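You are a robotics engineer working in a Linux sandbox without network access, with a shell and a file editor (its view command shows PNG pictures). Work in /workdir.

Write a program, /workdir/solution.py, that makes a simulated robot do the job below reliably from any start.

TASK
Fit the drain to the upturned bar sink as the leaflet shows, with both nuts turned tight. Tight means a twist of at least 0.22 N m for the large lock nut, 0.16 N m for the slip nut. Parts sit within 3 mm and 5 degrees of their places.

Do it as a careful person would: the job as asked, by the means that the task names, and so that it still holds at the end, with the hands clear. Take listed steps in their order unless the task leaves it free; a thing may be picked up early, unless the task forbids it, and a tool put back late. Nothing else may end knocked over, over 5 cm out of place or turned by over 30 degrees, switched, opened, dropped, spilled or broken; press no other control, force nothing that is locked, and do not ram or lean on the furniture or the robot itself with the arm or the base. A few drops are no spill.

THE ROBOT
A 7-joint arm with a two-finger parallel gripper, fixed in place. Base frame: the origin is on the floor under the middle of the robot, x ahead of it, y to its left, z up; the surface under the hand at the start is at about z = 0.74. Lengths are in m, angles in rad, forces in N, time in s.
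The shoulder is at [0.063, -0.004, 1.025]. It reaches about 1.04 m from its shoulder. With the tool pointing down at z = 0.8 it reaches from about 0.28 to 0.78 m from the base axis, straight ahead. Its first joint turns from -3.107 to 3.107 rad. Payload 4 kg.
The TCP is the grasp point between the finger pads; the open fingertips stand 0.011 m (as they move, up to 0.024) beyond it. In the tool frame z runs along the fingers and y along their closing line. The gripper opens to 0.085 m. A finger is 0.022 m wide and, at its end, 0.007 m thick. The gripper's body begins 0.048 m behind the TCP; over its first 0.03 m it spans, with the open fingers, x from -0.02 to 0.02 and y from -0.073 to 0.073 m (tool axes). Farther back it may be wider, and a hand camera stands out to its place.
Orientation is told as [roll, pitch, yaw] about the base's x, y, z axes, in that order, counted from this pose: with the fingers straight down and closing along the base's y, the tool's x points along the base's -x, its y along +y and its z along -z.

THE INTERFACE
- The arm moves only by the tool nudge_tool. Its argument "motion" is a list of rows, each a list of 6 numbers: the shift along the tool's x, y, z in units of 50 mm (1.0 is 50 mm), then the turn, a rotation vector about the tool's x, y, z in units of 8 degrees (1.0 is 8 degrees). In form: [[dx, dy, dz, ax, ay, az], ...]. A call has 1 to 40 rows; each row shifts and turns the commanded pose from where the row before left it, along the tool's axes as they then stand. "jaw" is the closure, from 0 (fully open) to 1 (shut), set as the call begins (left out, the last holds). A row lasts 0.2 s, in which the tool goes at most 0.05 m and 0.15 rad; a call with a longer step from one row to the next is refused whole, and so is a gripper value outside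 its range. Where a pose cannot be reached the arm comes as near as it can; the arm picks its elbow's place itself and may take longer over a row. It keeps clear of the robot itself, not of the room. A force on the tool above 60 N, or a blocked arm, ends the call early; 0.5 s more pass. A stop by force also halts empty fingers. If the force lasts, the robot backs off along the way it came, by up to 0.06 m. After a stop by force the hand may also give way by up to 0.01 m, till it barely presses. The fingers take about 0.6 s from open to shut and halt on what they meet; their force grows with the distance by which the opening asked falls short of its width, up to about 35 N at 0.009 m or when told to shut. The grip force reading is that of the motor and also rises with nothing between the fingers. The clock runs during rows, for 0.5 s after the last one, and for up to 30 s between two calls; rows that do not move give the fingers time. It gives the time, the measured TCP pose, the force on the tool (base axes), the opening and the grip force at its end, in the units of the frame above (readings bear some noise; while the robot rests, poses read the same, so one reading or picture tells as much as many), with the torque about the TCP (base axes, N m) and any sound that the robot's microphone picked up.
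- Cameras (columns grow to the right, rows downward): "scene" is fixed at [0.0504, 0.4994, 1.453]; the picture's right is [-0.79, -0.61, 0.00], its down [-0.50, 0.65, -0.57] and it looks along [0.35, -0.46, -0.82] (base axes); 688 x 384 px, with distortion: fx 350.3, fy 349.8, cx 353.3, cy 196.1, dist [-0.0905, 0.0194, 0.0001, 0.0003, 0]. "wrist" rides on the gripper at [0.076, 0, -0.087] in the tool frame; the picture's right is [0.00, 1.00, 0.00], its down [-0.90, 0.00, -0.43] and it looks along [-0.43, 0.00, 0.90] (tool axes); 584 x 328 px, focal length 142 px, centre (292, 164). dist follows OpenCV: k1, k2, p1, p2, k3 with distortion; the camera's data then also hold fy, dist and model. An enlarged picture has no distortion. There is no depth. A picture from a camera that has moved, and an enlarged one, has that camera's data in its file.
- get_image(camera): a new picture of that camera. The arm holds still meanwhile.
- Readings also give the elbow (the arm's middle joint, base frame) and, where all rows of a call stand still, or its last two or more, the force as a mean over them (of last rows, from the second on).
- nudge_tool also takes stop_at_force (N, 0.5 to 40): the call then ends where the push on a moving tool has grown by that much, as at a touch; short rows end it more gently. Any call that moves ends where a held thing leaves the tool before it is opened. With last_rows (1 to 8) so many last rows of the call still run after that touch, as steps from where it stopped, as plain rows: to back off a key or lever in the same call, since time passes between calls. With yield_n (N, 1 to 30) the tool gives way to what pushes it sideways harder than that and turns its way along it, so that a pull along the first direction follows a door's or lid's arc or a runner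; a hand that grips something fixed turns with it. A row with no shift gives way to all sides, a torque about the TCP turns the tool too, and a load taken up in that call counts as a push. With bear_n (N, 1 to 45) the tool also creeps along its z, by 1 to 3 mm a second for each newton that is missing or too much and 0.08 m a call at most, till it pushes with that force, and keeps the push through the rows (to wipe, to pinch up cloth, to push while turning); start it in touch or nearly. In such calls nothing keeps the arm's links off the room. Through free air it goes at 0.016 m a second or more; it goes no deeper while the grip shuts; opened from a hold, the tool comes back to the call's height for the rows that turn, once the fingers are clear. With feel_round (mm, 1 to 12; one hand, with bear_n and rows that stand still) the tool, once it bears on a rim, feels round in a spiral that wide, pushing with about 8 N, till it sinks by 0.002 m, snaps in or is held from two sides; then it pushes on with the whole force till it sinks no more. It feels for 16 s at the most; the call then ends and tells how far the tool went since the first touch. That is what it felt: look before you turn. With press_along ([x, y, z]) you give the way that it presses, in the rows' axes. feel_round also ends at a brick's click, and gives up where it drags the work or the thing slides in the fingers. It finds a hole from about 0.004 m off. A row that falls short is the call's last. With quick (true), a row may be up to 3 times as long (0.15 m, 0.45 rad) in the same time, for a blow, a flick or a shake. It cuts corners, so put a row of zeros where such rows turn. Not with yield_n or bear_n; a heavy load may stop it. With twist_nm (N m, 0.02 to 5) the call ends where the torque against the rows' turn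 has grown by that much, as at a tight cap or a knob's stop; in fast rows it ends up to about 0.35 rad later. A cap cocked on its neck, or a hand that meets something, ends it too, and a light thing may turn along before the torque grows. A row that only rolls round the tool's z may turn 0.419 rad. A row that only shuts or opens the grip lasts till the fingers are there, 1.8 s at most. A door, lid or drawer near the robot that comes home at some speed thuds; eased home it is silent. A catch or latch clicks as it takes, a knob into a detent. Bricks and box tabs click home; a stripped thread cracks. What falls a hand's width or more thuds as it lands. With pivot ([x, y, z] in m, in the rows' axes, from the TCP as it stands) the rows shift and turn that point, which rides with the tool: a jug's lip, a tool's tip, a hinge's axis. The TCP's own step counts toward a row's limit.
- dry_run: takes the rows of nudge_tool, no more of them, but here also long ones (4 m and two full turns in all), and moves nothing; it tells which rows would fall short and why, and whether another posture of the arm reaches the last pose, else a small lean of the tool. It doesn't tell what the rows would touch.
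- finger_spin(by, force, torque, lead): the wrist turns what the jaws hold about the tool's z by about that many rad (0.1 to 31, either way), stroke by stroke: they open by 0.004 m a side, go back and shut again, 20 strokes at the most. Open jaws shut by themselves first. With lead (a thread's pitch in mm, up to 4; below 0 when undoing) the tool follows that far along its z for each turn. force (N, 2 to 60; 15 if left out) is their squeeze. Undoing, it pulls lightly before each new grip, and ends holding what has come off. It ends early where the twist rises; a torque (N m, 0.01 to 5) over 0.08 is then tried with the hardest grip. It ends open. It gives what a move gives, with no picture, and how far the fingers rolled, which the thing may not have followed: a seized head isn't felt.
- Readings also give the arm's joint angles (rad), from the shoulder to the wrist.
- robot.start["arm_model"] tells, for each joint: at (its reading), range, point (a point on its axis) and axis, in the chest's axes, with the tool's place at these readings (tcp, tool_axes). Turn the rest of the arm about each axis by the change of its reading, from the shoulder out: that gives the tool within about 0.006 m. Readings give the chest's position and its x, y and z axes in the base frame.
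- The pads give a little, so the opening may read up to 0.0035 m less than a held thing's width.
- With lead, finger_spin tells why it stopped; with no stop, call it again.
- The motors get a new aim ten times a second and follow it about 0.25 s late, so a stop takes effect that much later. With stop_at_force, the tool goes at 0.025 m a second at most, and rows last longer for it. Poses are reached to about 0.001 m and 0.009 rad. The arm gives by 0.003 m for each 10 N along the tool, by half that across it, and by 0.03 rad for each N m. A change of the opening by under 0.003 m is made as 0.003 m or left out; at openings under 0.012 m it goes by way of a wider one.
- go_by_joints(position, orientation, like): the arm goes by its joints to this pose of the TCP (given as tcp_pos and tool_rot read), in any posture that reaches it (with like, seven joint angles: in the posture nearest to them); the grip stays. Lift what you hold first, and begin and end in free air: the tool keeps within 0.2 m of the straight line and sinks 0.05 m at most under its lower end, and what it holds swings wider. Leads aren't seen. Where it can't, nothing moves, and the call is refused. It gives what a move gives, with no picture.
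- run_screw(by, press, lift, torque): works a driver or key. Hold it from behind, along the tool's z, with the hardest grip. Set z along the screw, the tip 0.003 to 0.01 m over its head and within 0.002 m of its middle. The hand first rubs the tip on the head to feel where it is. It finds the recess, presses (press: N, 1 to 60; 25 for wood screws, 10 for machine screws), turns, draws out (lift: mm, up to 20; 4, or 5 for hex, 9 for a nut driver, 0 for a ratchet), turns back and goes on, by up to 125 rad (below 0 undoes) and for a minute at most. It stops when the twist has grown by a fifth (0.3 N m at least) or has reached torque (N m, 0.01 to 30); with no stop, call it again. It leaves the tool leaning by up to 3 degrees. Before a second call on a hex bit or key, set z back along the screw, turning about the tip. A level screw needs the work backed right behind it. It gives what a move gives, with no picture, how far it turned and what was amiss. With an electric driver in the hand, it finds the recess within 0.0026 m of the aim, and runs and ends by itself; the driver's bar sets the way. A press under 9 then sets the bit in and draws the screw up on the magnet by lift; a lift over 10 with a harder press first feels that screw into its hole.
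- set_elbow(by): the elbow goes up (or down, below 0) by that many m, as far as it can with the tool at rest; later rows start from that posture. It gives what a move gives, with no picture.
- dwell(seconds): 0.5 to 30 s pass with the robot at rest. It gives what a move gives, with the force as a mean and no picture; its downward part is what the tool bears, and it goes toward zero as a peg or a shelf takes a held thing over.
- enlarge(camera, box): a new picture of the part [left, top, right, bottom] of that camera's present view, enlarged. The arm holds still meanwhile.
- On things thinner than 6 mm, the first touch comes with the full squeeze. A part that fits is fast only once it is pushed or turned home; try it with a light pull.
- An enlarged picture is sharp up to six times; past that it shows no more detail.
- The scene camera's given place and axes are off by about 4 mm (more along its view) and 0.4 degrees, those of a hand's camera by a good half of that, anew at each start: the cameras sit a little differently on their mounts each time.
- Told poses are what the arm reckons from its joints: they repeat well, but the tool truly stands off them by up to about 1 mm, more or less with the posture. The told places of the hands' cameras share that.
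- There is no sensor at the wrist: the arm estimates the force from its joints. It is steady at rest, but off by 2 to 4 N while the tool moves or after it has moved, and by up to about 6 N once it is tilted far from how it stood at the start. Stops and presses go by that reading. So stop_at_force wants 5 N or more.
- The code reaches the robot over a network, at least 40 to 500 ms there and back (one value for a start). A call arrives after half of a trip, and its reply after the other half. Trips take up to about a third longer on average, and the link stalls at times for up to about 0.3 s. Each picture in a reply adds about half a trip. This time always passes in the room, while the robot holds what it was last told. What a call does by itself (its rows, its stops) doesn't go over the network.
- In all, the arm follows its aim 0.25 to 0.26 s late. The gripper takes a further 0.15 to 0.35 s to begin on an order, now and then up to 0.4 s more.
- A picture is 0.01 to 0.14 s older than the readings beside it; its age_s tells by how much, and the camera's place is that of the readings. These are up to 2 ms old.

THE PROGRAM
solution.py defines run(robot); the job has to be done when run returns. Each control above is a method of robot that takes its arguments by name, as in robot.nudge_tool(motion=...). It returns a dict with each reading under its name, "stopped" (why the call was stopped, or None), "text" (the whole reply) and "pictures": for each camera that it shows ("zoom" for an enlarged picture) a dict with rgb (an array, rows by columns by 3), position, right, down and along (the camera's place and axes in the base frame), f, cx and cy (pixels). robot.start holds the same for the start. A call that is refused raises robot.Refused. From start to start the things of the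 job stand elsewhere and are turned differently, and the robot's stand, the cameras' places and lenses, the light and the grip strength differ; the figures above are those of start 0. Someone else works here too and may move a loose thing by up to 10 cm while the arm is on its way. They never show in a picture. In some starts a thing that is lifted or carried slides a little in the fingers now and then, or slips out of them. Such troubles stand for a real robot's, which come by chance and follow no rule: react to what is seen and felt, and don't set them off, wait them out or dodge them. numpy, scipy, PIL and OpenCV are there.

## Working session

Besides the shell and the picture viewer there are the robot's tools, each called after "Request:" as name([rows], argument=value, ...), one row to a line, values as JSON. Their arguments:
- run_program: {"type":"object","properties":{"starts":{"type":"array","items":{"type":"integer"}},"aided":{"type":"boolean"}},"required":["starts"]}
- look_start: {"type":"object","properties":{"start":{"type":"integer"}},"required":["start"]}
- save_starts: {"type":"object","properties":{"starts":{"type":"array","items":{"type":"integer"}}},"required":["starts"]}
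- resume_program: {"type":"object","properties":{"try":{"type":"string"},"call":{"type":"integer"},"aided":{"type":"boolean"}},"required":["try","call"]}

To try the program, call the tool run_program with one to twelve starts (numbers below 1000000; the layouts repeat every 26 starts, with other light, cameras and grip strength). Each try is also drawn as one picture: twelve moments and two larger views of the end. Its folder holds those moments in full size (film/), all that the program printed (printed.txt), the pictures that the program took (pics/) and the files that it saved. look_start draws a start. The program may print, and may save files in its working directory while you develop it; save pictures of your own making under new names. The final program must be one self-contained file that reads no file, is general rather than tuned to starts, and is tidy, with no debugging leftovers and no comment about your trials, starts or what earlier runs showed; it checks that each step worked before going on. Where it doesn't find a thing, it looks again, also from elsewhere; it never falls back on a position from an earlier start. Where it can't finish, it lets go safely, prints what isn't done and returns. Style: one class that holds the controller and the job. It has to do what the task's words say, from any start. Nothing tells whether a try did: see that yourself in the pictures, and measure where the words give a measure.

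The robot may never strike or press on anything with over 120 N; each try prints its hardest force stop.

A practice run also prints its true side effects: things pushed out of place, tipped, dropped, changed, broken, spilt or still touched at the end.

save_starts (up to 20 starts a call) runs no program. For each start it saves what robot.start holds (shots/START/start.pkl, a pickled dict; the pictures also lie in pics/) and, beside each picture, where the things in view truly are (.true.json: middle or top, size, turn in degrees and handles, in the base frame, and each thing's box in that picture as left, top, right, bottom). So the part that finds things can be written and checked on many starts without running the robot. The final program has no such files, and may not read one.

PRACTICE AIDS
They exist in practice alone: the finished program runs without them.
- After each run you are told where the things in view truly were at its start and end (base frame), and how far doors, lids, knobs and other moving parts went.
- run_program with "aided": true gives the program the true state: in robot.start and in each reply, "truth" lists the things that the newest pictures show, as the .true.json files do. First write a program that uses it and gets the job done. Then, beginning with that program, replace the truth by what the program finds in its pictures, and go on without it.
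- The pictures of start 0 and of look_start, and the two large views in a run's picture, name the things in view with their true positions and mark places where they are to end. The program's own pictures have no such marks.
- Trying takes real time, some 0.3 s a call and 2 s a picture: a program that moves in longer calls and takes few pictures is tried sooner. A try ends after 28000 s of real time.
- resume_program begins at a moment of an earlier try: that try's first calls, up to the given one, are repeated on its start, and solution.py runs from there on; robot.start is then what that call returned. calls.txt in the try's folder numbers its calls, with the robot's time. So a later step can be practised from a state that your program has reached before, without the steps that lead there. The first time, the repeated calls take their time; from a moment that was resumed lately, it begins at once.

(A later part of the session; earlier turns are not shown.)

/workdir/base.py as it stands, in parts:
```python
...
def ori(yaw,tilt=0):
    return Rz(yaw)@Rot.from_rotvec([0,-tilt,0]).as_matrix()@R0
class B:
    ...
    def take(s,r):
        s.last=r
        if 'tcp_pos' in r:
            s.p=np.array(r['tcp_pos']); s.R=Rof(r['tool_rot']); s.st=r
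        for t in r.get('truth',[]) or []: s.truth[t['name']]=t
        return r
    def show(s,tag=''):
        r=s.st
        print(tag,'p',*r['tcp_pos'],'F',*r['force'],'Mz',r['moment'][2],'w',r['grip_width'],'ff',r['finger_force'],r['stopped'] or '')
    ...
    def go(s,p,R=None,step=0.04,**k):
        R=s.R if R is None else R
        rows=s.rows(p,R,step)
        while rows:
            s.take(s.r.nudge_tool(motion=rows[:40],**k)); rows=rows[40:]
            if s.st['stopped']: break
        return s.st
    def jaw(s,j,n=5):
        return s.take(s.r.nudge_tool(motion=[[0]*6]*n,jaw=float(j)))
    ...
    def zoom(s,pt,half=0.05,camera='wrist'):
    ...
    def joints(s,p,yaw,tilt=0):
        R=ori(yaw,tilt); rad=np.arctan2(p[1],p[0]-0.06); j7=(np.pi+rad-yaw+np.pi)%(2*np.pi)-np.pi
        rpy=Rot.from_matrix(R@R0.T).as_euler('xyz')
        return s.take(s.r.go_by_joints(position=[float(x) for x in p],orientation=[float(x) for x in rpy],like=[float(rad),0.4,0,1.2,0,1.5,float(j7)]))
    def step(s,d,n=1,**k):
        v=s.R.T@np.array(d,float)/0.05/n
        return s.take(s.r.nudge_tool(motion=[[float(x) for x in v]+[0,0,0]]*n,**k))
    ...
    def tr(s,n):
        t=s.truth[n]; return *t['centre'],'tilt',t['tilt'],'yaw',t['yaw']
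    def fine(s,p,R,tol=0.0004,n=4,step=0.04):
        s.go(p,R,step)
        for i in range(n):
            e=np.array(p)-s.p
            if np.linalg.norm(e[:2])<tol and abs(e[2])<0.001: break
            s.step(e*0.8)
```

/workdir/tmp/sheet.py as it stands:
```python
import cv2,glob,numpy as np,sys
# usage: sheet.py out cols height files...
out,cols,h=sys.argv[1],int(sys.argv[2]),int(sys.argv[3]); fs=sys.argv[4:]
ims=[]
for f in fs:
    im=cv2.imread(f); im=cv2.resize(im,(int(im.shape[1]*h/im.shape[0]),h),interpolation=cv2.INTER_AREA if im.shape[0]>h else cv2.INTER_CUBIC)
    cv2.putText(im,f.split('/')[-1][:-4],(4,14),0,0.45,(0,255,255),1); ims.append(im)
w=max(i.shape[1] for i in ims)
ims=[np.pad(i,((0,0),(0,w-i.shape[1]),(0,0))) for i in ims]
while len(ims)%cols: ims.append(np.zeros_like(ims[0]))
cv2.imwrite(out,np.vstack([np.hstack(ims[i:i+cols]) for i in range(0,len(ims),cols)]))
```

```bash
cd /workdir
tail -1 runs/010_start22/calls.txt
cat > e1.py <<'E'
def run(robot):
    b=B(robot); G='fiber ring'; S=np.array([0.605,-0.2,0.891]); R=ori(np.pi)
    b.step([0,0,0.07],3); b.jaw(1-0.072/0.085)
    c=np.array([0.605,0.015,0.763])
    b.go([c[0],c[1],0.95],R); b.go([c[0],c[1],0.80],R); b.zoom(c); b.fine([c[0],c[1],0.758+0.0195],R)
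    b.jaw(1-0.055/0.085); b.show('grip'); print(*b.tr(G)); b.zoom(c)
    b.go([c[0],c[1],0.94],R); b.go(S+[0,0,0.03],R); b.zoom(S); b.show(); print(*b.tr(G))
    d=b.p-np.array(b.truth[G]['centre']); print(d)
    b.fine(S+d+[0,0,-0.008],R); b.show(); print(*b.tr(G))
    b.step([0,0,-0.021],7,stop_at_force=6); b.show(); print(*b.tr(G)); b.zoom(S-[0,0,0.02]);b.zoom(S-[0,0,0.02],0.05,'scene')
    b.jaw(1-0.072/0.085); print(*b.tr(G)); b.step([0,0,0.07],3)
    G='large lock nut'; c=np.array([0.695,0.015,0.76]); R=ori(np.pi*0.6)
    b.go([c[0],c[1],0.95],R); b.go([c[0],c[1],0.80],R); b.zoom(c); b.fine([c[0],c[1],0.7565+0.0195],R)
    b.jaw(1); b.show('grip'); print(*b.tr(G)); b.zoom(c)
    b.go([c[0],c[1],0.94],R); b.go(S+[0,0,0.03],R); b.zoom(S); b.show(); print(*b.tr(G))
    d=b.p-np.array(b.truth[G]['centre']); print(d)
    b.fine(S+d+[0,0,-0.003],R); b.show(); print(*b.tr(G))
    for i in range(3):
        b.step([0,0,-0.005],5,stop_at_force=6); b.show(); print(*b.tr(G))
        if b.st['stopped']: break
    b.zoom(S-[0,0,0.02]);b.zoom(S-[0,0,0.02],0.05,'scene')
    print(b.st['text'])
E
cat base.py e1.py > solution.py
```

```text
56 65.4 s enlarge
```

Request:
resume_program(try="runs/010_start22", call=55, aided=true)

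```text
start 22: the program ran to its end; ended at 111 s after 42 calls; force stops 0; side effects: drain lock nut is still touched; picture: runs/011_start22/film.png
truly, at the start (base frame, m): rubber gasket middle [0.515, 0.015, 0.764], turned -90.0 degrees; fiber ring middle [0.605, 0.015, 0.763], turned -90.0 degrees; collared washer middle [0.511, -0.482, 0.761], turned 100.0 degrees; flanged tailpiece middle [0.732, -0.399, 0.791], turned 75.0 degrees; large lock nut middle [0.695, 0.015, 0.76], turned -90.0 degrees; slip nut middle [0.601, -0.455, 0.761], turned 26.0 degrees; upturned bar sink middle [0.605, -0.2, 0.822], turned -90.0 degrees
truly, at the end (base frame, m): rubber gasket middle [0.605, -0.2, 0.856], turned -90.0 degrees; fiber ring middle [0.604, -0.2, 0.859], turned -89.0 degrees; collared washer middle [0.511, -0.482, 0.761], turned 100.0 degrees; flanged tailpiece middle [0.732, -0.399, 0.791], turned 75.0 degrees; large lock nut middle [0.605, -0.2, 0.873], turned -90.0 degrees; slip nut middle [0.601, -0.455, 0.761], turned 26.0 degrees; upturned bar sink middle [0.605, -0.2, 0.822], turned -90.0 degrees; sink drain board middle [0.605, -0.2, 0.752], turned -90.0 degrees; leaflet middle [0.877, -0.136, 0.873], turned -92.0 degrees
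grip p 0.6048 0.015 0.7778 F -0.2 2.0 0.9 Mz -0.01 w 0.0588 ff 18.8 
0.605 0.016 0.765 tilt 4 yaw -90.0
 p 0.6045 -0.2002 0.9211 F 1.2 2.2 1.6 Mz -0.13 w 0.0588 ff 19.0 
0.604 -0.2 0.907 tilt 3 yaw -90.0
[ 0.0005 -0.0002  0.0141]
 p 0.6052 -0.2 0.8966 F 1.8 3.4 0.2 Mz 0.08 w 0.0588 ff 19.6 
0.605 -0.2 0.883 tilt 3 yaw -90.0
 p 0.6051 -0.2004 0.8846 F -0.1 2.1 3.3 Mz 0.07 w 0.0588 ff 18.6 stopped in row 6: the force on the tool changed by as much as was asked; the commanded pose now lies on the row's line, as far along as the tool got
0.605 -0.2 0.871 tilt 17 yaw -90.0
0.605 -0.2 0.87 tilt 19 yaw -90.0
grip p 0.6948 0.0152 0.7772 F -0.2 0.2 3.0 Mz -0.04 w 0.0568 ff 40.8 
0.695 0.015 0.76 tilt 0 yaw -90.0
 p 0.6055 -0.2001 0.9212 F -0.5 1.2 -0.2 Mz -0.33 w 0.0568 ff 40.9 
0.605 -0.201 0.904 tilt 0 yaw -90.0
[0.0005 0.0009 0.0172]
 p 0.6059 -0.1983 0.9054 F 1.8 1.6 1.8 Mz -0.21 w 0.0568 ff 39.9 
0.606 -0.199 0.888 tilt 0 yaw -90.0
 p 0.6053 -0.1986 0.8999 F 0.2 -2.1 1.2 Mz -0.22 w 0.0568 ff 40.8 
0.605 -0.199 0.883 tilt 0 yaw -90.0
 p 0.6055 -0.1989 0.8953 F 0.9 0.6 0.5 Mz -0.19 w 0.0568 ff 40.1 
0.605 -0.2 0.878 tilt 0 yaw -90.0
 p 0.6056 -0.1991 0.8898 F 1.6 0.6 2.7 Mz -0.01 w 0.0568 ff 40.2 
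0.605 -0.2 0.873 tilt 0 yaw -90.0
time: 110.4
tcp_pos: [0.6056, -0.1991, 0.8898]
tool_rot: [0.004, 0.004, 1.886]
force: [1.6, 0.6, 2.7]
moment: [-0.27, 0.08, -0.01]
grip_width: 0.0568
finger_force: 40.2
joint angles: [-0.298, 0.771, 0.101, 1.218, -0.07, 1.157, -0.855]
elbow: [0.3391, -0.091, 1.3262]
joints allow a turn about the tool's z of: [2.618, -4.538]
chest position: [-0.0001, -0.0, 1.0247]
chest axes: [[1.0, 0.0, 0.0], [0.0, 1.0, 0.0], [0.0, 0.0, 1.0]]
```

```bash
cd /workdir; python3 tmp/sheet.py tmp/a.png 3 300 $(ls runs/011_start22/pics/*zoom.png | tail -9)
```

```text
(no output)
```

View /workdir/tmp/a.png

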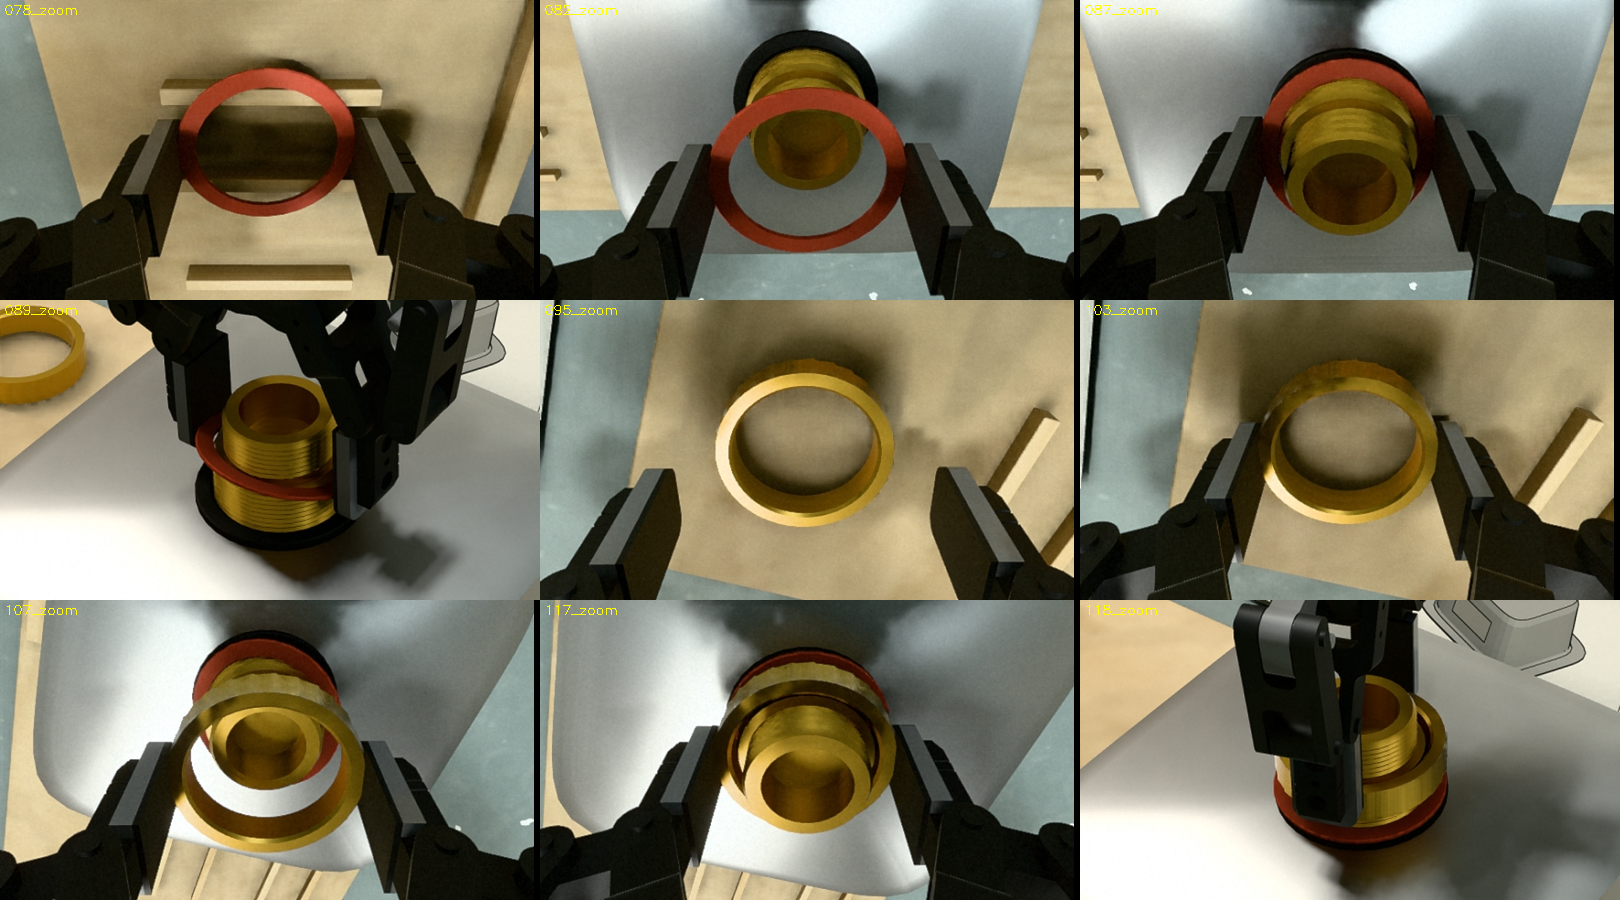

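```bash
cd /workdir; tail -4 runs/011_start22/calls.txt
cat > e1.py <<'E'
def run(robot):
    b=B(robot); S=np.array([0.605,-0.2,0.891]); G='large lock nut'
    b.zoom(S-[0,0,0.02])
    for i in range(8):
        b.step([0,0,-0.001],1,stop_at_force=6); b.show(); print(*b.tr(G))
        if b.st['stopped'] or b.st['force'][2]>6: break
    for i in range(8):
        r=b.take(robot.finger_spin(by=3.1,force=20,torque=0.3,lead=1.5)); b.show(); print(*b.tr(G), r['time']); print([l for l in r['text'].split('\n') if not l.startswith(('time','tcp','force','moment','grip','finger_f','joint','elbow','chest'))])
        if i==0: print(r.keys())
        if r['stopped']: break
    b.zoom(S-[0,0,0.02]);b.zoom(S-[0,0,0.02],0.05,'scene')
E
cat base.py e1.py > solution.py
```

```text
94 108.7 s nudge_tool
95 110.4 s nudge_tool
96 110.5 s enlarge
97 110.7 s enlarge
```

Request:
resume_program(try="runs/011_start22", call=94, aided=true)

```text
start 22: the program ran to its end; ended at 250 s after 18 calls; force stops 0; side effects: bar sink is still touched; picture: runs/012_start22/film.png
truly, at the start (base frame, m): rubber gasket middle [0.515, 0.015, 0.764], turned -90.0 degrees; fiber ring middle [0.605, 0.015, 0.763], turned -90.0 degrees; collared washer middle [0.511, -0.482, 0.761], turned 100.0 degrees; flanged tailpiece middle [0.732, -0.399, 0.791], turned 75.0 degrees; large lock nut middle [0.695, 0.015, 0.76], turned -90.0 degrees; slip nut middle [0.601, -0.455, 0.761], turned 26.0 degrees; upturned bar sink middle [0.605, -0.2, 0.822], turned -90.0 degrees
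truly, at the end (base frame, m): rubber gasket middle [0.605, -0.2, 0.856], turned -91.0 degrees; fiber ring middle [0.604, -0.2, 0.859], turned -90.0 degrees; collared washer middle [0.511, -0.482, 0.761], turned 100.0 degrees; flanged tailpiece middle [0.732, -0.399, 0.791], turned 75.0 degrees; large lock nut middle [0.605, -0.2, 0.866], turned 75.0 degrees; slip nut middle [0.601, -0.455, 0.761], turned 26.0 degrees; upturned bar sink middle [0.605, -0.2, 0.822], turned -91.0 degrees; sink drain board middle [0.605, -0.2, 0.752], turned -90.0 degrees; leaflet middle [0.877, -0.136, 0.873], turned -92.0 degrees
 p 0.6053 -0.199 0.8938 F 0.6 1.2 2.3 Mz -0.13 w 0.0568 ff 41.0 
0.605 -0.2 0.877 tilt 0 yaw -90.0
 p 0.6053 -0.199 0.8935 F 0.6 1.2 2.3 Mz -0.13 w 0.0568 ff 40.6 
0.605 -0.199 0.876 tilt 0 yaw -90.0
 p 0.605 -0.1989 0.892 F -0.1 1.9 1.3 Mz -0.11 w 0.0568 ff 40.4 
0.605 -0.199 0.875 tilt 0 yaw -90.0
 p 0.6054 -0.1987 0.8908 F -1.1 -0.5 1.5 Mz -0.19 w 0.0568 ff 40.9 
0.605 -0.199 0.874 tilt 0 yaw -90.0
 p 0.6054 -0.1987 0.8906 F -1.2 0.4 2.1 Mz -0.18 w 0.0568 ff 40.3 
0.605 -0.199 0.873 tilt 0 yaw -90.0
 p 0.6056 -0.1989 0.8884 F 0.3 1.5 0.3 Mz -0.18 w 0.0568 ff 40.5 
0.605 -0.2 0.872 tilt 0 yaw -89.0
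 p 0.6056 -0.1989 0.8884 F 0.1 1.6 1.0 Mz -0.2 w 0.0568 ff 40.6 
0.605 -0.2 0.872 tilt 0 yaw -89.0
 p 0.6056 -0.1989 0.8884 F -0.3 1.7 3.5 Mz -0.2 w 0.0568 ff 40.2 
0.605 -0.2 0.872 tilt 0 yaw -89.0
 p 0.6064 -0.2003 0.8882 F 0.2 0.7 1.5 Mz 0.01 w 0.0708 ff 0.0 
0.605 -0.2 0.871 tilt 0 yaw 93.0 133.1
['tool_rot: [0.007, 0.007, 0.869]', 'mean force: [0.07, 0.72, 1.23]', 'fingers rolled: 3.107', 'strokes: 3']
dict_keys(['stopped', 'text', 'time', 'tcp_pos', 'tool_rot', 'force', 'mean force', 'moment', 'grip_width', 'finger_force', 'joint angles', 'elbow', 'chest position', 'chest axes', 'fingers rolled', 'strokes', 'truth', 'pictures'])
 p 0.6075 -0.2001 0.8886 F -0.3 -1.1 1.4 Mz -0.01 w 0.0704 ff 0.0 
0.605 -0.2 0.87 tilt 0 yaw -84.0 150.9
['tool_rot: [0.002, 0.002, -0.141]', 'mean force: [-0.46, 0.17, 1.9]', 'fingers rolled: 3.107', 'strokes: 2']
 p 0.6062 -0.1999 0.8893 F 2.9 2.0 1.5 Mz -0.01 w 0.0704 ff 0.1 
0.606 -0.2 0.869 tilt 0 yaw 98.0 175.4
['tool_rot: [0.01, 0.004, -0.086]', 'mean force: [2.84, 2.0, 1.46]', 'fingers rolled: 3.107', 'strokes: 3']
 p 0.6067 -0.1999 0.8895 F 0.4 1.0 0.6 Mz 0.04 w 0.0708 ff 0.0 
0.605 -0.199 0.868 tilt 0 yaw -78.0 200.0
['tool_rot: [0.012, 0.0, -0.017]', 'mean force: [0.32, 0.8, 0.55]', 'fingers rolled: 3.107', 'strokes: 3']
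 p 0.6064 -0.1996 0.8896 F 1.4 1.0 2.0 Mz -0.07 w 0.0704 ff 0.0 
0.605 -0.199 0.867 tilt 0 yaw 105.0 225.0
['tool_rot: [0.006, -0.002, 0.038]', 'mean force: [1.35, 0.9, 1.98]', 'fingers rolled: 3.107', 'strokes: 3']
 p 0.6052 -0.1994 0.8987 F 1.9 1.1 0.6 Mz 0.14 w 0.038 ff 40.9 the grip shut on nothing
0.605 -0.2 0.866 tilt 0 yaw 75.0 249.5
['tool_rot: [-0.004, -0.003, 1.614]', 'mean force: [2.83, 0.87, 2.47]', 'fingers rolled: 0.524', 'strokes: 2', 'stopped: the grip shut on nothing']
```

```bash
cd /workdir; tail -10 runs/012_start22/calls.txt | tr '\n' ';'
cat >> base.py <<'E'
    def roll(s,a,dz=0,per=0.3,**k):
        n=int(np.ceil(abs(a)/per))
        return s.take(s.r.nudge_tool(motion=[[0,0,dz/n/0.05,0,0,a/n/np.radians(8)]]*n,**k))
    def yaw(s): return np.degrees(np.arctan2(-s.R[1,0],-s.R[0,0]))
    def extra(s): return [l for l in s.st['text'].split('\n') if not l.startswith(('time','tcp','tool_rot','force','moment','grip','finger_f','joint','elbow','chest','mean','stopped'))]
E
cat > e1.py <<'E'
def run(robot):
    b=B(robot); S=np.array([0.605,-0.2,0.891]); G='large lock nut'
    b.zoom(S-[0,0,0.02]); print(b.st['joint angles'])
    b.roll(-2.0-0*b.st['joint angles'][6]); print(b.st['joint angles'])
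    b.fine([0.6053,-0.1997,0.8835],ori(np.radians(b.yaw())))
    b.jaw(1); b.show(); print(*b.tr(G))
    for i in range(40):
        b.roll(0.07,0.002*0.07/6.28); b.show('%.1f'%b.yaw()); print('     ',*b.tr(G),b.truth['upturned bar sink']['yaw'],b.extra())
        if abs(b.st['moment'][2])>2.5: break
E
cat base.py e1.py > solution.py
```

```text
103 115.6 s nudge_tool;104 133.1 s finger_spin;105 150.9 s finger_spin;106 175.4 s finger_spin;107 200.0 s finger_spin;108 225.0 s finger_spin;109 249.5 s finger_spin;110 249.7 s enlarge;111 249.9 s get_image;112 250.1 s enlarge;
```

Request:
resume_program(try="runs/012_start22", call=108, aided=true)

```text
start 22: the program ran to its end; ended at 264 s after 44 calls; force stops 0; side effects: drain lock nut is still touched; picture: runs/013_start22/film.png
truly, at the start (base frame, m): rubber gasket middle [0.515, 0.015, 0.764], turned -90.0 degrees; fiber ring middle [0.605, 0.015, 0.763], turned -90.0 degrees; collared washer middle [0.511, -0.482, 0.761], turned 100.0 degrees; flanged tailpiece middle [0.732, -0.399, 0.791], turned 75.0 degrees; large lock nut middle [0.695, 0.015, 0.76], turned -90.0 degrees; slip nut middle [0.601, -0.455, 0.761], turned 26.0 degrees; upturned bar sink middle [0.605, -0.2, 0.822], turned -90.0 degrees
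truly, at the end (base frame, m): rubber gasket middle [0.604, -0.199, 0.856], turned -91.0 degrees; fiber ring middle [0.604, -0.199, 0.859], turned -90.0 degrees; collared washer middle [0.511, -0.482, 0.761], turned 100.0 degrees; flanged tailpiece middle [0.732, -0.399, 0.791], turned 75.0 degrees; large lock nut middle [0.604, -0.199, 0.866], turned -58.0 degrees; slip nut middle [0.601, -0.455, 0.761], turned 26.0 degrees; upturned bar sink middle [0.604, -0.199, 0.823], turned -91.0 degrees; sink drain board middle [0.605, -0.2, 0.752], turned -90.0 degrees; leaflet middle [0.877, -0.136, 0.873], turned -92.0 degrees
ilt 0 yaw 27.0 -90.0 []
36.9 p 0.605 -0.1999 0.8826 F -1.2 0.1 1.2 Mz -0.11 w 0.056 ff 38.4 
      0.606 -0.2 0.866 tilt 0 yaw 23.0 -91.0 []
32.9 p 0.6049 -0.1999 0.8826 F 0.4 -0.3 1.8 Mz 0.02 w 0.056 ff 39.6 
      0.606 -0.2 0.866 tilt 0 yaw 19.0 -91.0 []
28.9 p 0.6049 -0.2 0.8826 F -1.3 -1.8 1.6 Mz 0.11 w 0.056 ff 38.6 
      0.606 -0.2 0.866 tilt 0 yaw 15.0 -91.0 []
24.6 p 0.6049 -0.1999 0.8826 F 1.1 -1.1 4.1 Mz 0.12 w 0.056 ff 38.3 
      0.606 -0.2 0.866 tilt 0 yaw 10.0 -91.0 []
20.6 p 0.6048 -0.2 0.8826 F 2.7 -1.4 2.6 Mz 0.05 w 0.056 ff 39.3 
      0.605 -0.2 0.866 tilt 0 yaw 6.0 -91.0 []
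16.8 p 0.6048 -0.2 0.8826 F -0.4 -4.6 2.1 Mz -0.12 w 0.056 ff 39.3 
      0.605 -0.2 0.866 tilt 0 yaw 3.0 -91.0 []
12.6 p 0.6048 -0.1999 0.8826 F 0.2 0.0 -0.2 Mz 0.0 w 0.056 ff 38.6 
      0.605 -0.2 0.866 tilt 0 yaw -2.0 -91.0 []
8.4 p 0.6048 -0.2 0.8826 F 3.2 -1.7 -0.7 Mz -0.04 w 0.056 ff 38.7 
      0.605 -0.2 0.866 tilt 0 yaw -6.0 -91.0 []
4.6 p 0.6048 -0.2 0.8826 F 0.6 -2.0 2.2 Mz -0.08 w 0.056 ff 38.0 
      0.605 -0.2 0.866 tilt 0 yaw -10.0 -91.0 []
0.7 p 0.6048 -0.2 0.8827 F 3.9 -0.6 3.2 Mz 0.07 w 0.056 ff 38.6 
      0.605 -0.2 0.866 tilt 0 yaw -13.0 -91.0 []
-3.4 p 0.6048 -0.2 0.8826 F -2.6 -1.6 1.1 Mz 0.07 w 0.056 ff 39.3 
      0.605 -0.2 0.866 tilt 0 yaw -18.0 -91.0 []
-7.3 p 0.605 -0.2 0.8828 F 2.1 -3.4 1.5 Mz -0.04 w 0.056 ff 38.4 
      0.605 -0.2 0.866 tilt 0 yaw -21.0 -91.0 []
-11.2 p 0.6058 -0.1998 0.8826 F -0.6 -0.1 0.8 Mz -0.01 w 0.056 ff 38.4 
      0.605 -0.199 0.866 tilt 0 yaw -25.0 -91.0 []
-15.4 p 0.606 -0.1997 0.8827 F 2.3 -1.5 0.6 Mz -0.01 w 0.056 ff 38.8 
      0.606 -0.199 0.866 tilt 0 yaw -30.0 -91.0 []
-19.5 p 0.606 -0.1997 0.8828 F 3.4 -0.2 2.4 Mz -0.02 w 0.056 ff 39.0 
      0.605 -0.199 0.866 tilt 0 yaw -34.0 -91.0 []
-23.4 p 0.606 -0.1997 0.8828 F 3.7 -0.3 0.9 Mz -0.06 w 0.056 ff 39.1 
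      0.605 -0.199 0.866 tilt 0 yaw -38.0 -90.0 []
-27.6 p 0.606 -0.1996 0.8829 F 1.2 -0.3 1.8 Mz -0.04 w 0.056 ff 38.5 
      0.605 -0.199 0.866 tilt 0 yaw -42.0 -90.0 []
-31.5 p 0.6059 -0.1996 0.883 F 2.9 -2.3 3.9 Mz -0.05 w 0.056 ff 39.0 
      0.605 -0.199 0.866 tilt 0 yaw -46.0 -90.0 []
-35.6 p 0.6057 -0.1996 0.8831 F 2.4 -2.4 1.1 Mz 0.08 w 0.056 ff 38.6 
      0.605 -0.199 0.866 tilt 0 yaw -50.0 -91.0 []
-39.4 p 0.6055 -0.1993 0.8832 F 1.7 -2.4 4.0 Mz 0.09 w 0.056 ff 38.8 
      0.604 -0.199 0.866 tilt 0 yaw -54.0 -91.0 []
-43.5 p 0.6054 -0.1993 0.8832 F 2.0 -2.5 0.9 Mz 0.18 w 0.056 ff 38.9 
      0.604 -0.199 0.866 tilt 0 yaw -58.0 -91.0 []
```

```bash
cd /workdir; tail -1 runs/013_start22/calls.txt; head -5 runs/013_start22/printed.txt
cat > e1.py <<'E'
def run(robot):
    b=B(robot); S=np.array([0.605,-0.2,0.891]); G='large lock nut'
    b.zoom(S-[0,0,0.02]); print(b.st['joint angles'])
    b.jaw(1-0.07/0.085); b.roll(-3.0); print(b.st['joint angles'])
    b.fine([0.605,-0.1998,0.8830],ori(np.radians(b.yaw()))); b.show()
    b.jaw(1); b.show(); print(*b.tr(G))
    for i in range(30):
        b.roll(0.1,0.002*0.1/6.28); print('%.1f'%b.yaw(),b.st['force'],b.st['moment'],b.st['grip_width'],b.truth[G]['yaw'],b.truth[G]['centre'][2],b.truth['upturned bar sink']['yaw'],b.extra(),b.st['stopped'] or '')
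        if abs(b.st['moment'][2])>2.5: break
E
cat base.py e1.py > solution.py
```

```text
152 263.9 s nudge_tool
[-0.028, 0.838, 0.674, 1.229, -0.517, 1.244, -2.405]
[-0.778, 0.983, -0.988, 1.187, 0.784, 1.349, -1.234]
 p 0.605 -0.1997 0.8828 F -3.5 1.6 4.1 Mz 0.05 w 0.0568 ff 40.0 
0.605 -0.199 0.867 tilt 0 yaw 105.0
112.9 p 0.605 -0.1997 0.8828 F -1.4 0.1 1.7 Mz 0.15 w 0.0568 ff 40.6 
```

Request:
resume_program(try="runs/013_start22", call=152, aided=true)

```text
start 22: the program ran to its end; ended at 301 s after 38 calls; force stops 0; side effects: drain lock nut is still touched; picture: runs/014_start22/film.png
truly, at the start (base frame, m): rubber gasket middle [0.515, 0.015, 0.764], turned -90.0 degrees; fiber ring middle [0.605, 0.015, 0.763], turned -90.0 degrees; collared washer middle [0.511, -0.482, 0.761], turned 100.0 degrees; flanged tailpiece middle [0.732, -0.399, 0.791], turned 75.0 degrees; large lock nut middle [0.695, 0.015, 0.76], turned -90.0 degrees; slip nut middle [0.601, -0.455, 0.761], turned 26.0 degrees; upturned bar sink middle [0.605, -0.2, 0.822], turned -90.0 degrees
truly, at the end (base frame, m): rubber gasket middle [0.605, -0.2, 0.856], turned -92.0 degrees; fiber ring middle [0.604, -0.2, 0.859], turned -91.0 degrees; collared washer middle [0.511, -0.482, 0.761], turned 100.0 degrees; flanged tailpiece middle [0.732, -0.399, 0.791], turned 75.0 degrees; large lock nut middle [0.605, -0.2, 0.866], turned -100.0 degrees; slip nut middle [0.601, -0.455, 0.761], turned 26.0 degrees; upturned bar sink middle [0.605, -0.2, 0.822], turned -91.0 degrees; sink drain board middle [0.605, -0.2, 0.752], turned -90.0 degrees; leaflet middle [0.877, -0.136, 0.873], turned -92.0 degrees
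[0.098, 0.923, 0.963, 1.258, -0.744, 1.314, -3.06]
[-0.824, 1.075, -1.183, 1.197, 0.967, 1.435, -1.133]
 p 0.605 -0.1999 0.8823 F -0.5 1.0 1.4 Mz 0.01 w 0.0704 ff 0.1 
 p 0.6045 -0.2007 0.8827 F 0.7 0.1 2.9 Mz -0.04 w 0.0576 ff 40.8 
0.605 -0.2 0.866 tilt 0 yaw -58.0
122.9 [-2.2, -0.2, 3.4] [-0.36, 0.56, -0.05] 0.0576 -64.0 0.866 -91.0 [] 
117.0 [-3.5, 0.5, 2.5] [-0.32, -0.03, -0.05] 0.0576 -70.0 0.866 -91.0 [] 
111.2 [-2.3, -1.0, 2.6] [-0.09, 0.19, 0.0] 0.0576 -75.0 0.866 -90.0 [] 
105.4 [-2.7, -1.7, 3.8] [-0.09, 0.17, 0.05] 0.0576 -81.0 0.866 -90.0 [] 
99.9 [-3.2, 0.6, 3.0] [-0.39, -0.13, 0.08] 0.0576 -87.0 0.866 -90.0 [] 
94.7 [0.0, -0.2, 1.9] [-0.41, 0.65, 0.35] 0.0576 -92.0 0.866 -90.0 [] 
90.2 [-3.3, 0.3, 0.7] [-0.58, -0.21, 0.99] 0.0576 -96.0 0.866 -90.0 [] 
84.0 [-1.6, -0.3, 4.6] [-0.19, 0.01, 0.65] 0.058 -96.0 0.866 -90.0 [] 
77.9 [-2.8, -1.8, 1.6] [0.08, -0.12, 0.38] 0.0576 -96.0 0.866 -90.0 [] 
71.6 [0.5, 1.4, 2.8] [-0.21, 0.46, -0.04] 0.0568 -96.0 0.866 -90.0 [] 
66.9 [-3.0, 1.1, 3.6] [-0.19, 0.4, 0.63] 0.056 -97.0 0.866 -91.0 [] 
62.0 [-0.3, 1.4, 2.9] [-0.06, 0.49, 1.04] 0.0568 -100.0 0.866 -91.0 [] 
56.0 [-2.2, 1.6, 3.8] [-0.11, 0.02, 0.96] 0.0576 -100.0 0.866 -91.0 [] 
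49.2 [-2.7, 2.1, 0.6] [-0.18, 0.14, 0.42] 0.058 -100.0 0.866 -91.0 [] 
43.2 [-2.8, 2.9, 2.5] [-0.22, 0.32, 0.46] 0.0576 -100.0 0.866 -91.0 [] 
37.0 [-0.7, 2.6, 4.3] [-0.25, 0.41, 0.14] 0.0564 -100.0 0.866 -91.0 [] 
33.2 [3.2, 0.6, 1.5] [-0.3, 0.44, 1.28] 0.0564 -100.0 0.866 -91.0 [] 
27.1 [1.4, 0.7, 1.3] [-0.42, 0.25, 1.06] 0.0576 -100.0 0.866 -91.0 [] 
21.1 [0.8, 0.2, 2.4] [-0.11, 0.22, 0.84] 0.058 -100.0 0.866 -91.0 [] 
14.8 [1.4, 0.1, 2.9] [-0.28, 0.49, 0.51] 0.0576 -100.0 0.866 -91.0 [] 
8.4 [0.9, -0.2, 3.0] [-0.11, 0.2, 0.05] 0.0568 -100.0 0.866 -91.0 [] 
4.3 [2.0, 0.0, 2.9] [-0.24, 0.38, 0.89] 0.056 -100.0 0.866 -91.0 [] 
-1.3 [1.7, -2.7, 1.6] [0.11, 0.24, 1.12] 0.0572 -100.0 0.866 -91.0 [] 
-7.6 [1.4, 0.0, 4.0] [-0.18, 0.6, 0.83] 0.058 -100.0 0.866 -91.0 [] 
-13.9 [2.0, -1.2, 2.5] [-0.13, 0.22, 0.68] 0.058 -100.0 0.866 -91.0 [] 
-20.0 [-2.0, -0.3, 1.7] [-0.27, 0.03, 0.26] 0.0572 -100.0 0.866 -91.0 [] 
-25.1 [0.6, -0.4, 2.6] [-0.29, 0.24, 0.69] 0.056 -100.0 0.866 -91.0 [] 
-29.6 [0.7, -1.1, 1.4] [-0.23, 0.2, 1.29] 0.0568 -100.0 0.866 -91.0 [] 
-36.3 [-1.5, -1.3, 1.0] [0.08, -0.16, 0.81] 0.058 -100.0 0.866 -91.0 [] 
-42.4 [-0.4, -0.3, 0.2] [-0.19, -0.07, 0.66] 0.058 -100.0 0.866 -91.0 []
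```

```bash
cd /workdir
tail -1 runs/014_start22/calls.txt
sed -i 's/j7=(np.pi+rad-yaw+np.pi)%(2\*np.pi)-np.pi/j7=(yaw-rad)%(2*np.pi)-np.pi/' base.py
cat > e1.py <<'E'
def run(robot):
    b=B(robot); S=np.array([0.605,-0.2,0.891])
    b.zoom(S-[0,0,0.02]); b.jaw(1-0.07/0.085); b.step([0,0,0.12],4); b.zoom(S-[0,0,0.02],0.04,'scene')
    def display(G,ya):
        P=np.array([0.42,-0.363,1.115]); b.go([b.p[0],b.p[1],1.0]); b.go(P,ya); b.zoom(b.truth[G]['centre'],0.04 if G!='flanged tailpiece' else 0.055,'scene'); print('shown',*b.tr(G))
    G='collared washer'; c=np.array([0.511,-0.482,0.761]); yaw=np.arctan2(c[1],c[0]-.06)+np.pi; R=ori(yaw)
    b.joints([c[0],c[1],1.0],yaw); print(b.st['joint angles']); b.jaw(1-0.05/0.085)
    b.go([c[0],c[1],0.80],R); b.zoom(c); b.fine([c[0],c[1],0.758+0.0228],R); b.jaw(1-0.03/0.085); b.show('grip'); print(*b.tr(G)); b.zoom(c)
    display(G,Rot.from_rotvec(np.radians(36)*np.array([-0.565,0.825,0])).as_matrix()@ori(np.radians(214)))
    R=ori(np.pi-0.35); b.go(S+[0,0,0.1],R); b.go(S+[0,0,0.04],R); b.zoom(S); print(*b.tr(G)); d=b.p-np.array(b.truth[G]['centre']); print(d)
    b.fine(S+d+[0,0,0.01],R); b.show(); print(*b.tr(G))
    b.step([0,0,-0.009],6,stop_at_force=6); b.show(); print(*b.tr(G)); b.zoom(S); b.jaw(1-0.05/0.085); print(*b.tr(G)); b.step([0,0,0.06],3)
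    b.zoom(S,0.035,'scene')
    G='flanged tailpiece'; c=np.array([0.732,-0.399,0.791]); yaw=np.arctan2(c[1],c[0]-.06)+np.pi; R=ori(yaw,-0.42); z=R[:,2]
    b.jaw(1-0.06/0.085); b.go([c[0],c[1],0.97]-0.05*z,R); b.go(c+[0,0,0.02]-0.06*z,R); b.zoom(c,0.06); print(b.st['joint angles'])
    b.fine(c+[0,0,0.01]-0.008*z,R); b.jaw(1); b.show('grip'); print(*b.tr(G)); b.zoom(c,0.06)
    b.go(b.p+[-0.03,0.02,0.15])
    R=ori(np.pi-0.35,-0.42); b.go(S+[0,0,0.09],R); b.zoom(S,0.06); print(*b.tr(G)); d=b.p-np.array(b.truth[G]['centre']); print(d)
    b.fine(S+d+[0,0,0.0375+0.012],R); b.show(); print(*b.tr(G)); b.zoom(S,0.05)
    b.step([0,0,-0.012],8,stop_at_force=6); b.show(); print(*b.tr(G)); b.jaw(1-0.06/0.085); print(*b.tr(G)); b.go(b.p-0.08*R[:,2]); print(*b.tr(G))
    b.zoom(S+[0,0,0.02],0.06,'scene')
    G='slip nut'; c=np.array([0.601,-0.455,0.761]); yaw=np.arctan2(c[1],c[0]-.06)+np.pi; R=ori(yaw)
    b.go([b.p[0],b.p[1],1.02]); b.jaw(1-0.062/0.085); b.go([c[0],c[1],1.02],R); b.go([c[0],c[1],0.80],R); b.zoom(c); b.fine([c[0],c[1],0.758+0.0214],R); b.jaw(1); b.show('grip'); print(*b.tr(G)); b.zoom(c)
    display(G,Rot.from_rotvec(np.radians(36)*np.array([-0.565,0.825,0])).as_matrix()@ori(np.radians(214)))
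    display(G,Rot.from_rotvec(np.radians(80)*np.array([-0.565,0.825,0])).as_matrix()@ori(np.radians(214)))
    R=ori(np.pi-0.35); b.go(S+[0,0,0.15],R); b.go(S+[0,0,0.115],R); b.zoom(S+[0,0,0.09],0.05); print(*b.tr(G)); print(*b.tr('flanged tailpiece'))
E
cat base.py e1.py > solution.py
```

```text
190 300.6 s nudge_tool
```

Request:
resume_program(try="runs/014_start22", call=190, aided=true)

```text
start 22: the program crashed; ended at 390 s after 64 calls; force stops 0; side effects: drain slip nut is still touched; picture: runs/015_start22/film.png
truly, at the start (base frame, m): rubber gasket middle [0.515, 0.015, 0.764], turned -90.0 degrees; fiber ring middle [0.605, 0.015, 0.763], turned -90.0 degrees; collared washer middle [0.511, -0.482, 0.761], turned 100.0 degrees; flanged tailpiece middle [0.732, -0.399, 0.791], turned 75.0 degrees; large lock nut middle [0.695, 0.015, 0.76], turned -90.0 degrees; slip nut middle [0.601, -0.455, 0.761], turned 26.0 degrees; upturned bar sink middle [0.605, -0.2, 0.822], turned -90.0 degrees
truly, at the end (base frame, m): rubber gasket middle [0.605, -0.2, 0.856], turned -92.0 degrees; fiber ring middle [0.604, -0.2, 0.859], turned -91.0 degrees; flanged tailpiece middle [0.605, -0.201, 0.93], turned 86.0 degrees; large lock nut middle [0.605, -0.2, 0.865], turned -100.0 degrees; slip nut middle [0.441, -0.34, 1.093], turned 104.0 degrees; upturned bar sink middle [0.605, -0.2, 0.822], turned -91.0 degrees; sink drain board middle [0.605, -0.2, 0.752], turned -90.0 degrees
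[-0.784, 0.977, 0.182, 0.435, -0.15, 1.733, 0.04]
grip p 0.5111 -0.4812 0.7806 F -1.6 0.2 2.1 Mz 0.01 w 0.0368 ff 24.3 
0.512 -0.481 0.761 tilt 0 yaw 100.0
shown 0.412 -0.369 1.099 tilt 36 yaw 176.0
0.605 -0.2 0.911 tilt 0 yaw 127.0
[-0.0005 -0.0002  0.0202]
 p 0.6043 -0.2 0.9206 F -1.0 1.8 1.5 Mz -0.06 w 0.0368 ff 24.4 
0.604 -0.2 0.901 tilt 0 yaw 127.0
 p 0.605 -0.2 0.9132 F -0.1 2.1 3.6 Mz 0.03 w 0.0368 ff 24.9 
0.605 -0.2 0.893 tilt 0 yaw 127.0
0.605 -0.2 0.892 tilt 0 yaw 127.0
[-0.454, 0.946, 0.192, 1.03, -0.223, 0.757, 0.129]
grip p 0.7293 -0.3975 0.8088 F 0.6 1.1 3.8 Mz -0.11 w 0.0308 ff 40.9 
0.733 -0.399 0.792 tilt 0 yaw 74.0
0.608 -0.2 0.964 tilt 0 yaw 85.0
[-0.0038  0.0003  0.0172]
 p 0.6009 -0.1997 0.958 F 1.3 2.8 3.3 Mz -0.2 w 0.0308 ff 41.0 
0.604 -0.2 0.941 tilt 0 yaw 86.0
 p 0.6017 -0.2004 0.9478 F -0.1 2.9 4.1 Mz -0.12 w 0.0308 ff 40.3 
0.605 -0.201 0.93 tilt 0 yaw 86.0
0.605 -0.201 0.93 tilt 0 yaw 86.0
0.605 -0.201 0.93 tilt 0 yaw 86.0
grip p 0.6012 -0.4547 0.7787 F 2.5 1.8 2.7 Mz -0.15 w 0.0476 ff 40.8 
0.601 -0.455 0.762 tilt 0 yaw 26.0
shown 0.413 -0.368 1.102 tilt 36 yaw 105.0
shown 0.406 -0.373 1.112 tilt 80 yaw 120.0
Traceback (most recent call last):
  File "solution.py", line 97, in run
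    R=ori(np.pi-0.35); b.go(S+[0,0,0.15],R); b.go(S+[0,0,0.115],R); b.zoom(S+[0,0,0.09],0.05); print(*b.tr(G)); print(*b.tr('flanged tailpiece'))
                                                                    ~~~~~~^^^^^^^^^^^^^^^^^^^
  File "solution.py", line 49, in zoom
    return s.take(s.r.enlarge(camera=camera,box=[float(u-h),float(w-h),float(u+h),float(w+h)]))['pictures']['zoom']
                  ~~~~~~~~~~~^^^^^^^^^^^^^^^^^^^^^^^^^^^^^^^^^^^^^^^^^^^^^^^^^^^^^^^^^^^^^^^^^
Refused: 382.76503749034924 is not a number from 0 to 328
```

```bash
cd /workdir; tail -6 runs/015_start22/calls.txt | tr '\n' ';'; ls runs/015_start22/pics/*zoom.png | tail -18 | xargs -n1 basename | tr '\n' ' ';  python3 tmp/sheet.py tmp/a.png 3 300 $(ls runs/015_start22/pics/*zoom.png | tail -16 | sed -n '1p;3,4p;7p;9p;11,12p;14,16p') runs/015_start22/film/11*.png
```

```text
248 383.9 s enlarge;249 385.2 s nudge_tool;250 387.0 s nudge_tool;251 387.1 s enlarge;252 389.0 s nudge_tool;253 390.1 s nudge_tool;230_zoom.png 234_zoom.png 238_zoom.png 246_zoom.png 249_zoom.png 252_zoom.png 257_zoom.png 260_zoom.png 264_zoom.png 268_zoom.png 271_zoom.png 274_zoom.png 278_zoom.png 283_zoom.png 287_zoom.png 291_zoom.png 294_zoom.png 
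```

View /workdir/tmp/a.png

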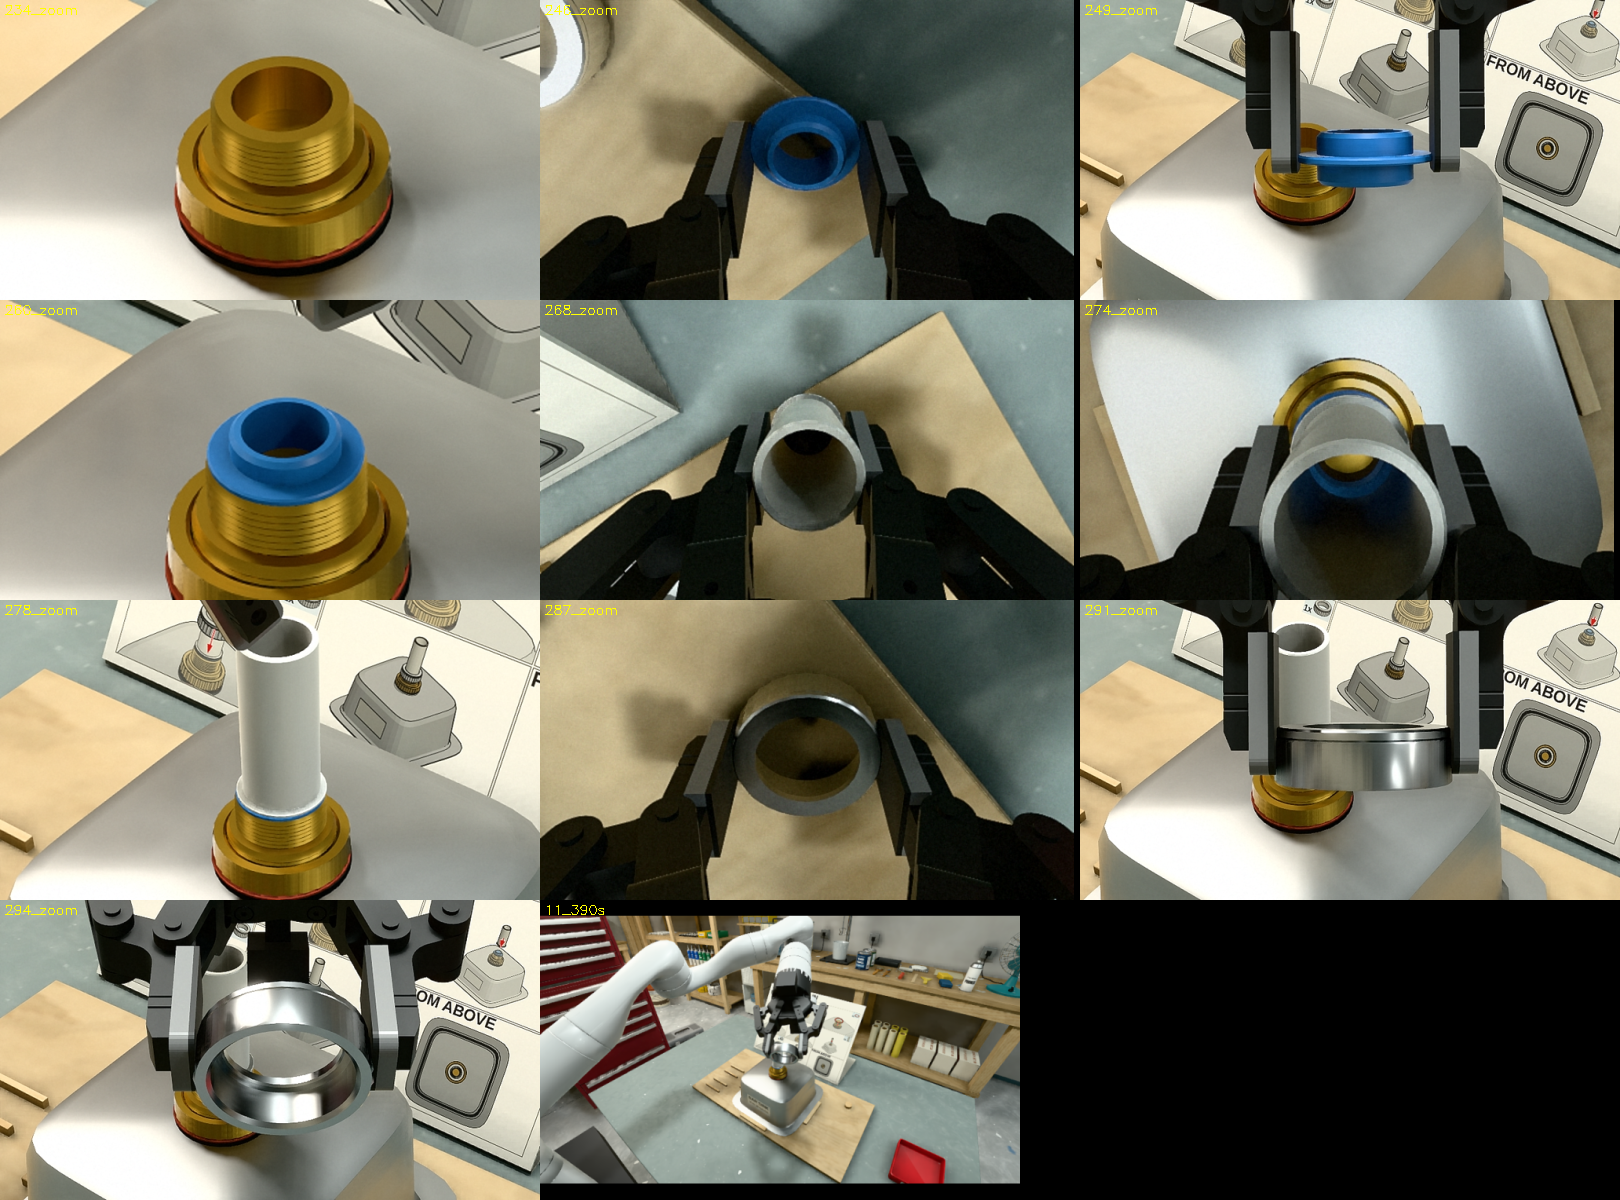

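```bash
cd /workdir
cat > e1.py <<'E'
def run(robot):
    b=B(robot); S=np.array([0.605,-0.2,0.891]); G='slip nut'; T='flanged tailpiece'
    R=ori(np.pi-0.35); b.joints(S+[0,0,0.15],np.pi-0.35); b.go(S+[0,0,0.11],R); b.zoom(S+[0,0,0.09],0.05); print(*b.tr(G)); print(*b.tr(T))
    d=b.p-np.array(b.truth[G]['centre']); print(d); c=np.array(b.truth[T]['centre'])
    b.fine(np.array([c[0],c[1],0.968+0.0075+0.003])+d,R); b.show(); b.zoom(S+[0,0,0.08],0.04)
    for i in range(18):
        b.step([0,0,-0.005],3,stop_at_force=6); b.show(); print('    ',*b.tr(G),'|',*b.tr(T))
        if b.st['stopped'] or b.st['force'][2]>7: break
    b.zoom(S+[0,0,0.04],0.06); b.zoom(S+[0,0,0.04],0.06,'scene')
    b.step([0,0,0.002]); b.jaw(1-0.06/0.085);  print('    ',*b.tr(G),'|',*b.tr(T)); b.zoom(S+[0,0,0.03],0.06,'scene')
E
cat base.py e1.py > solution.py
```

```text
(no output)
```

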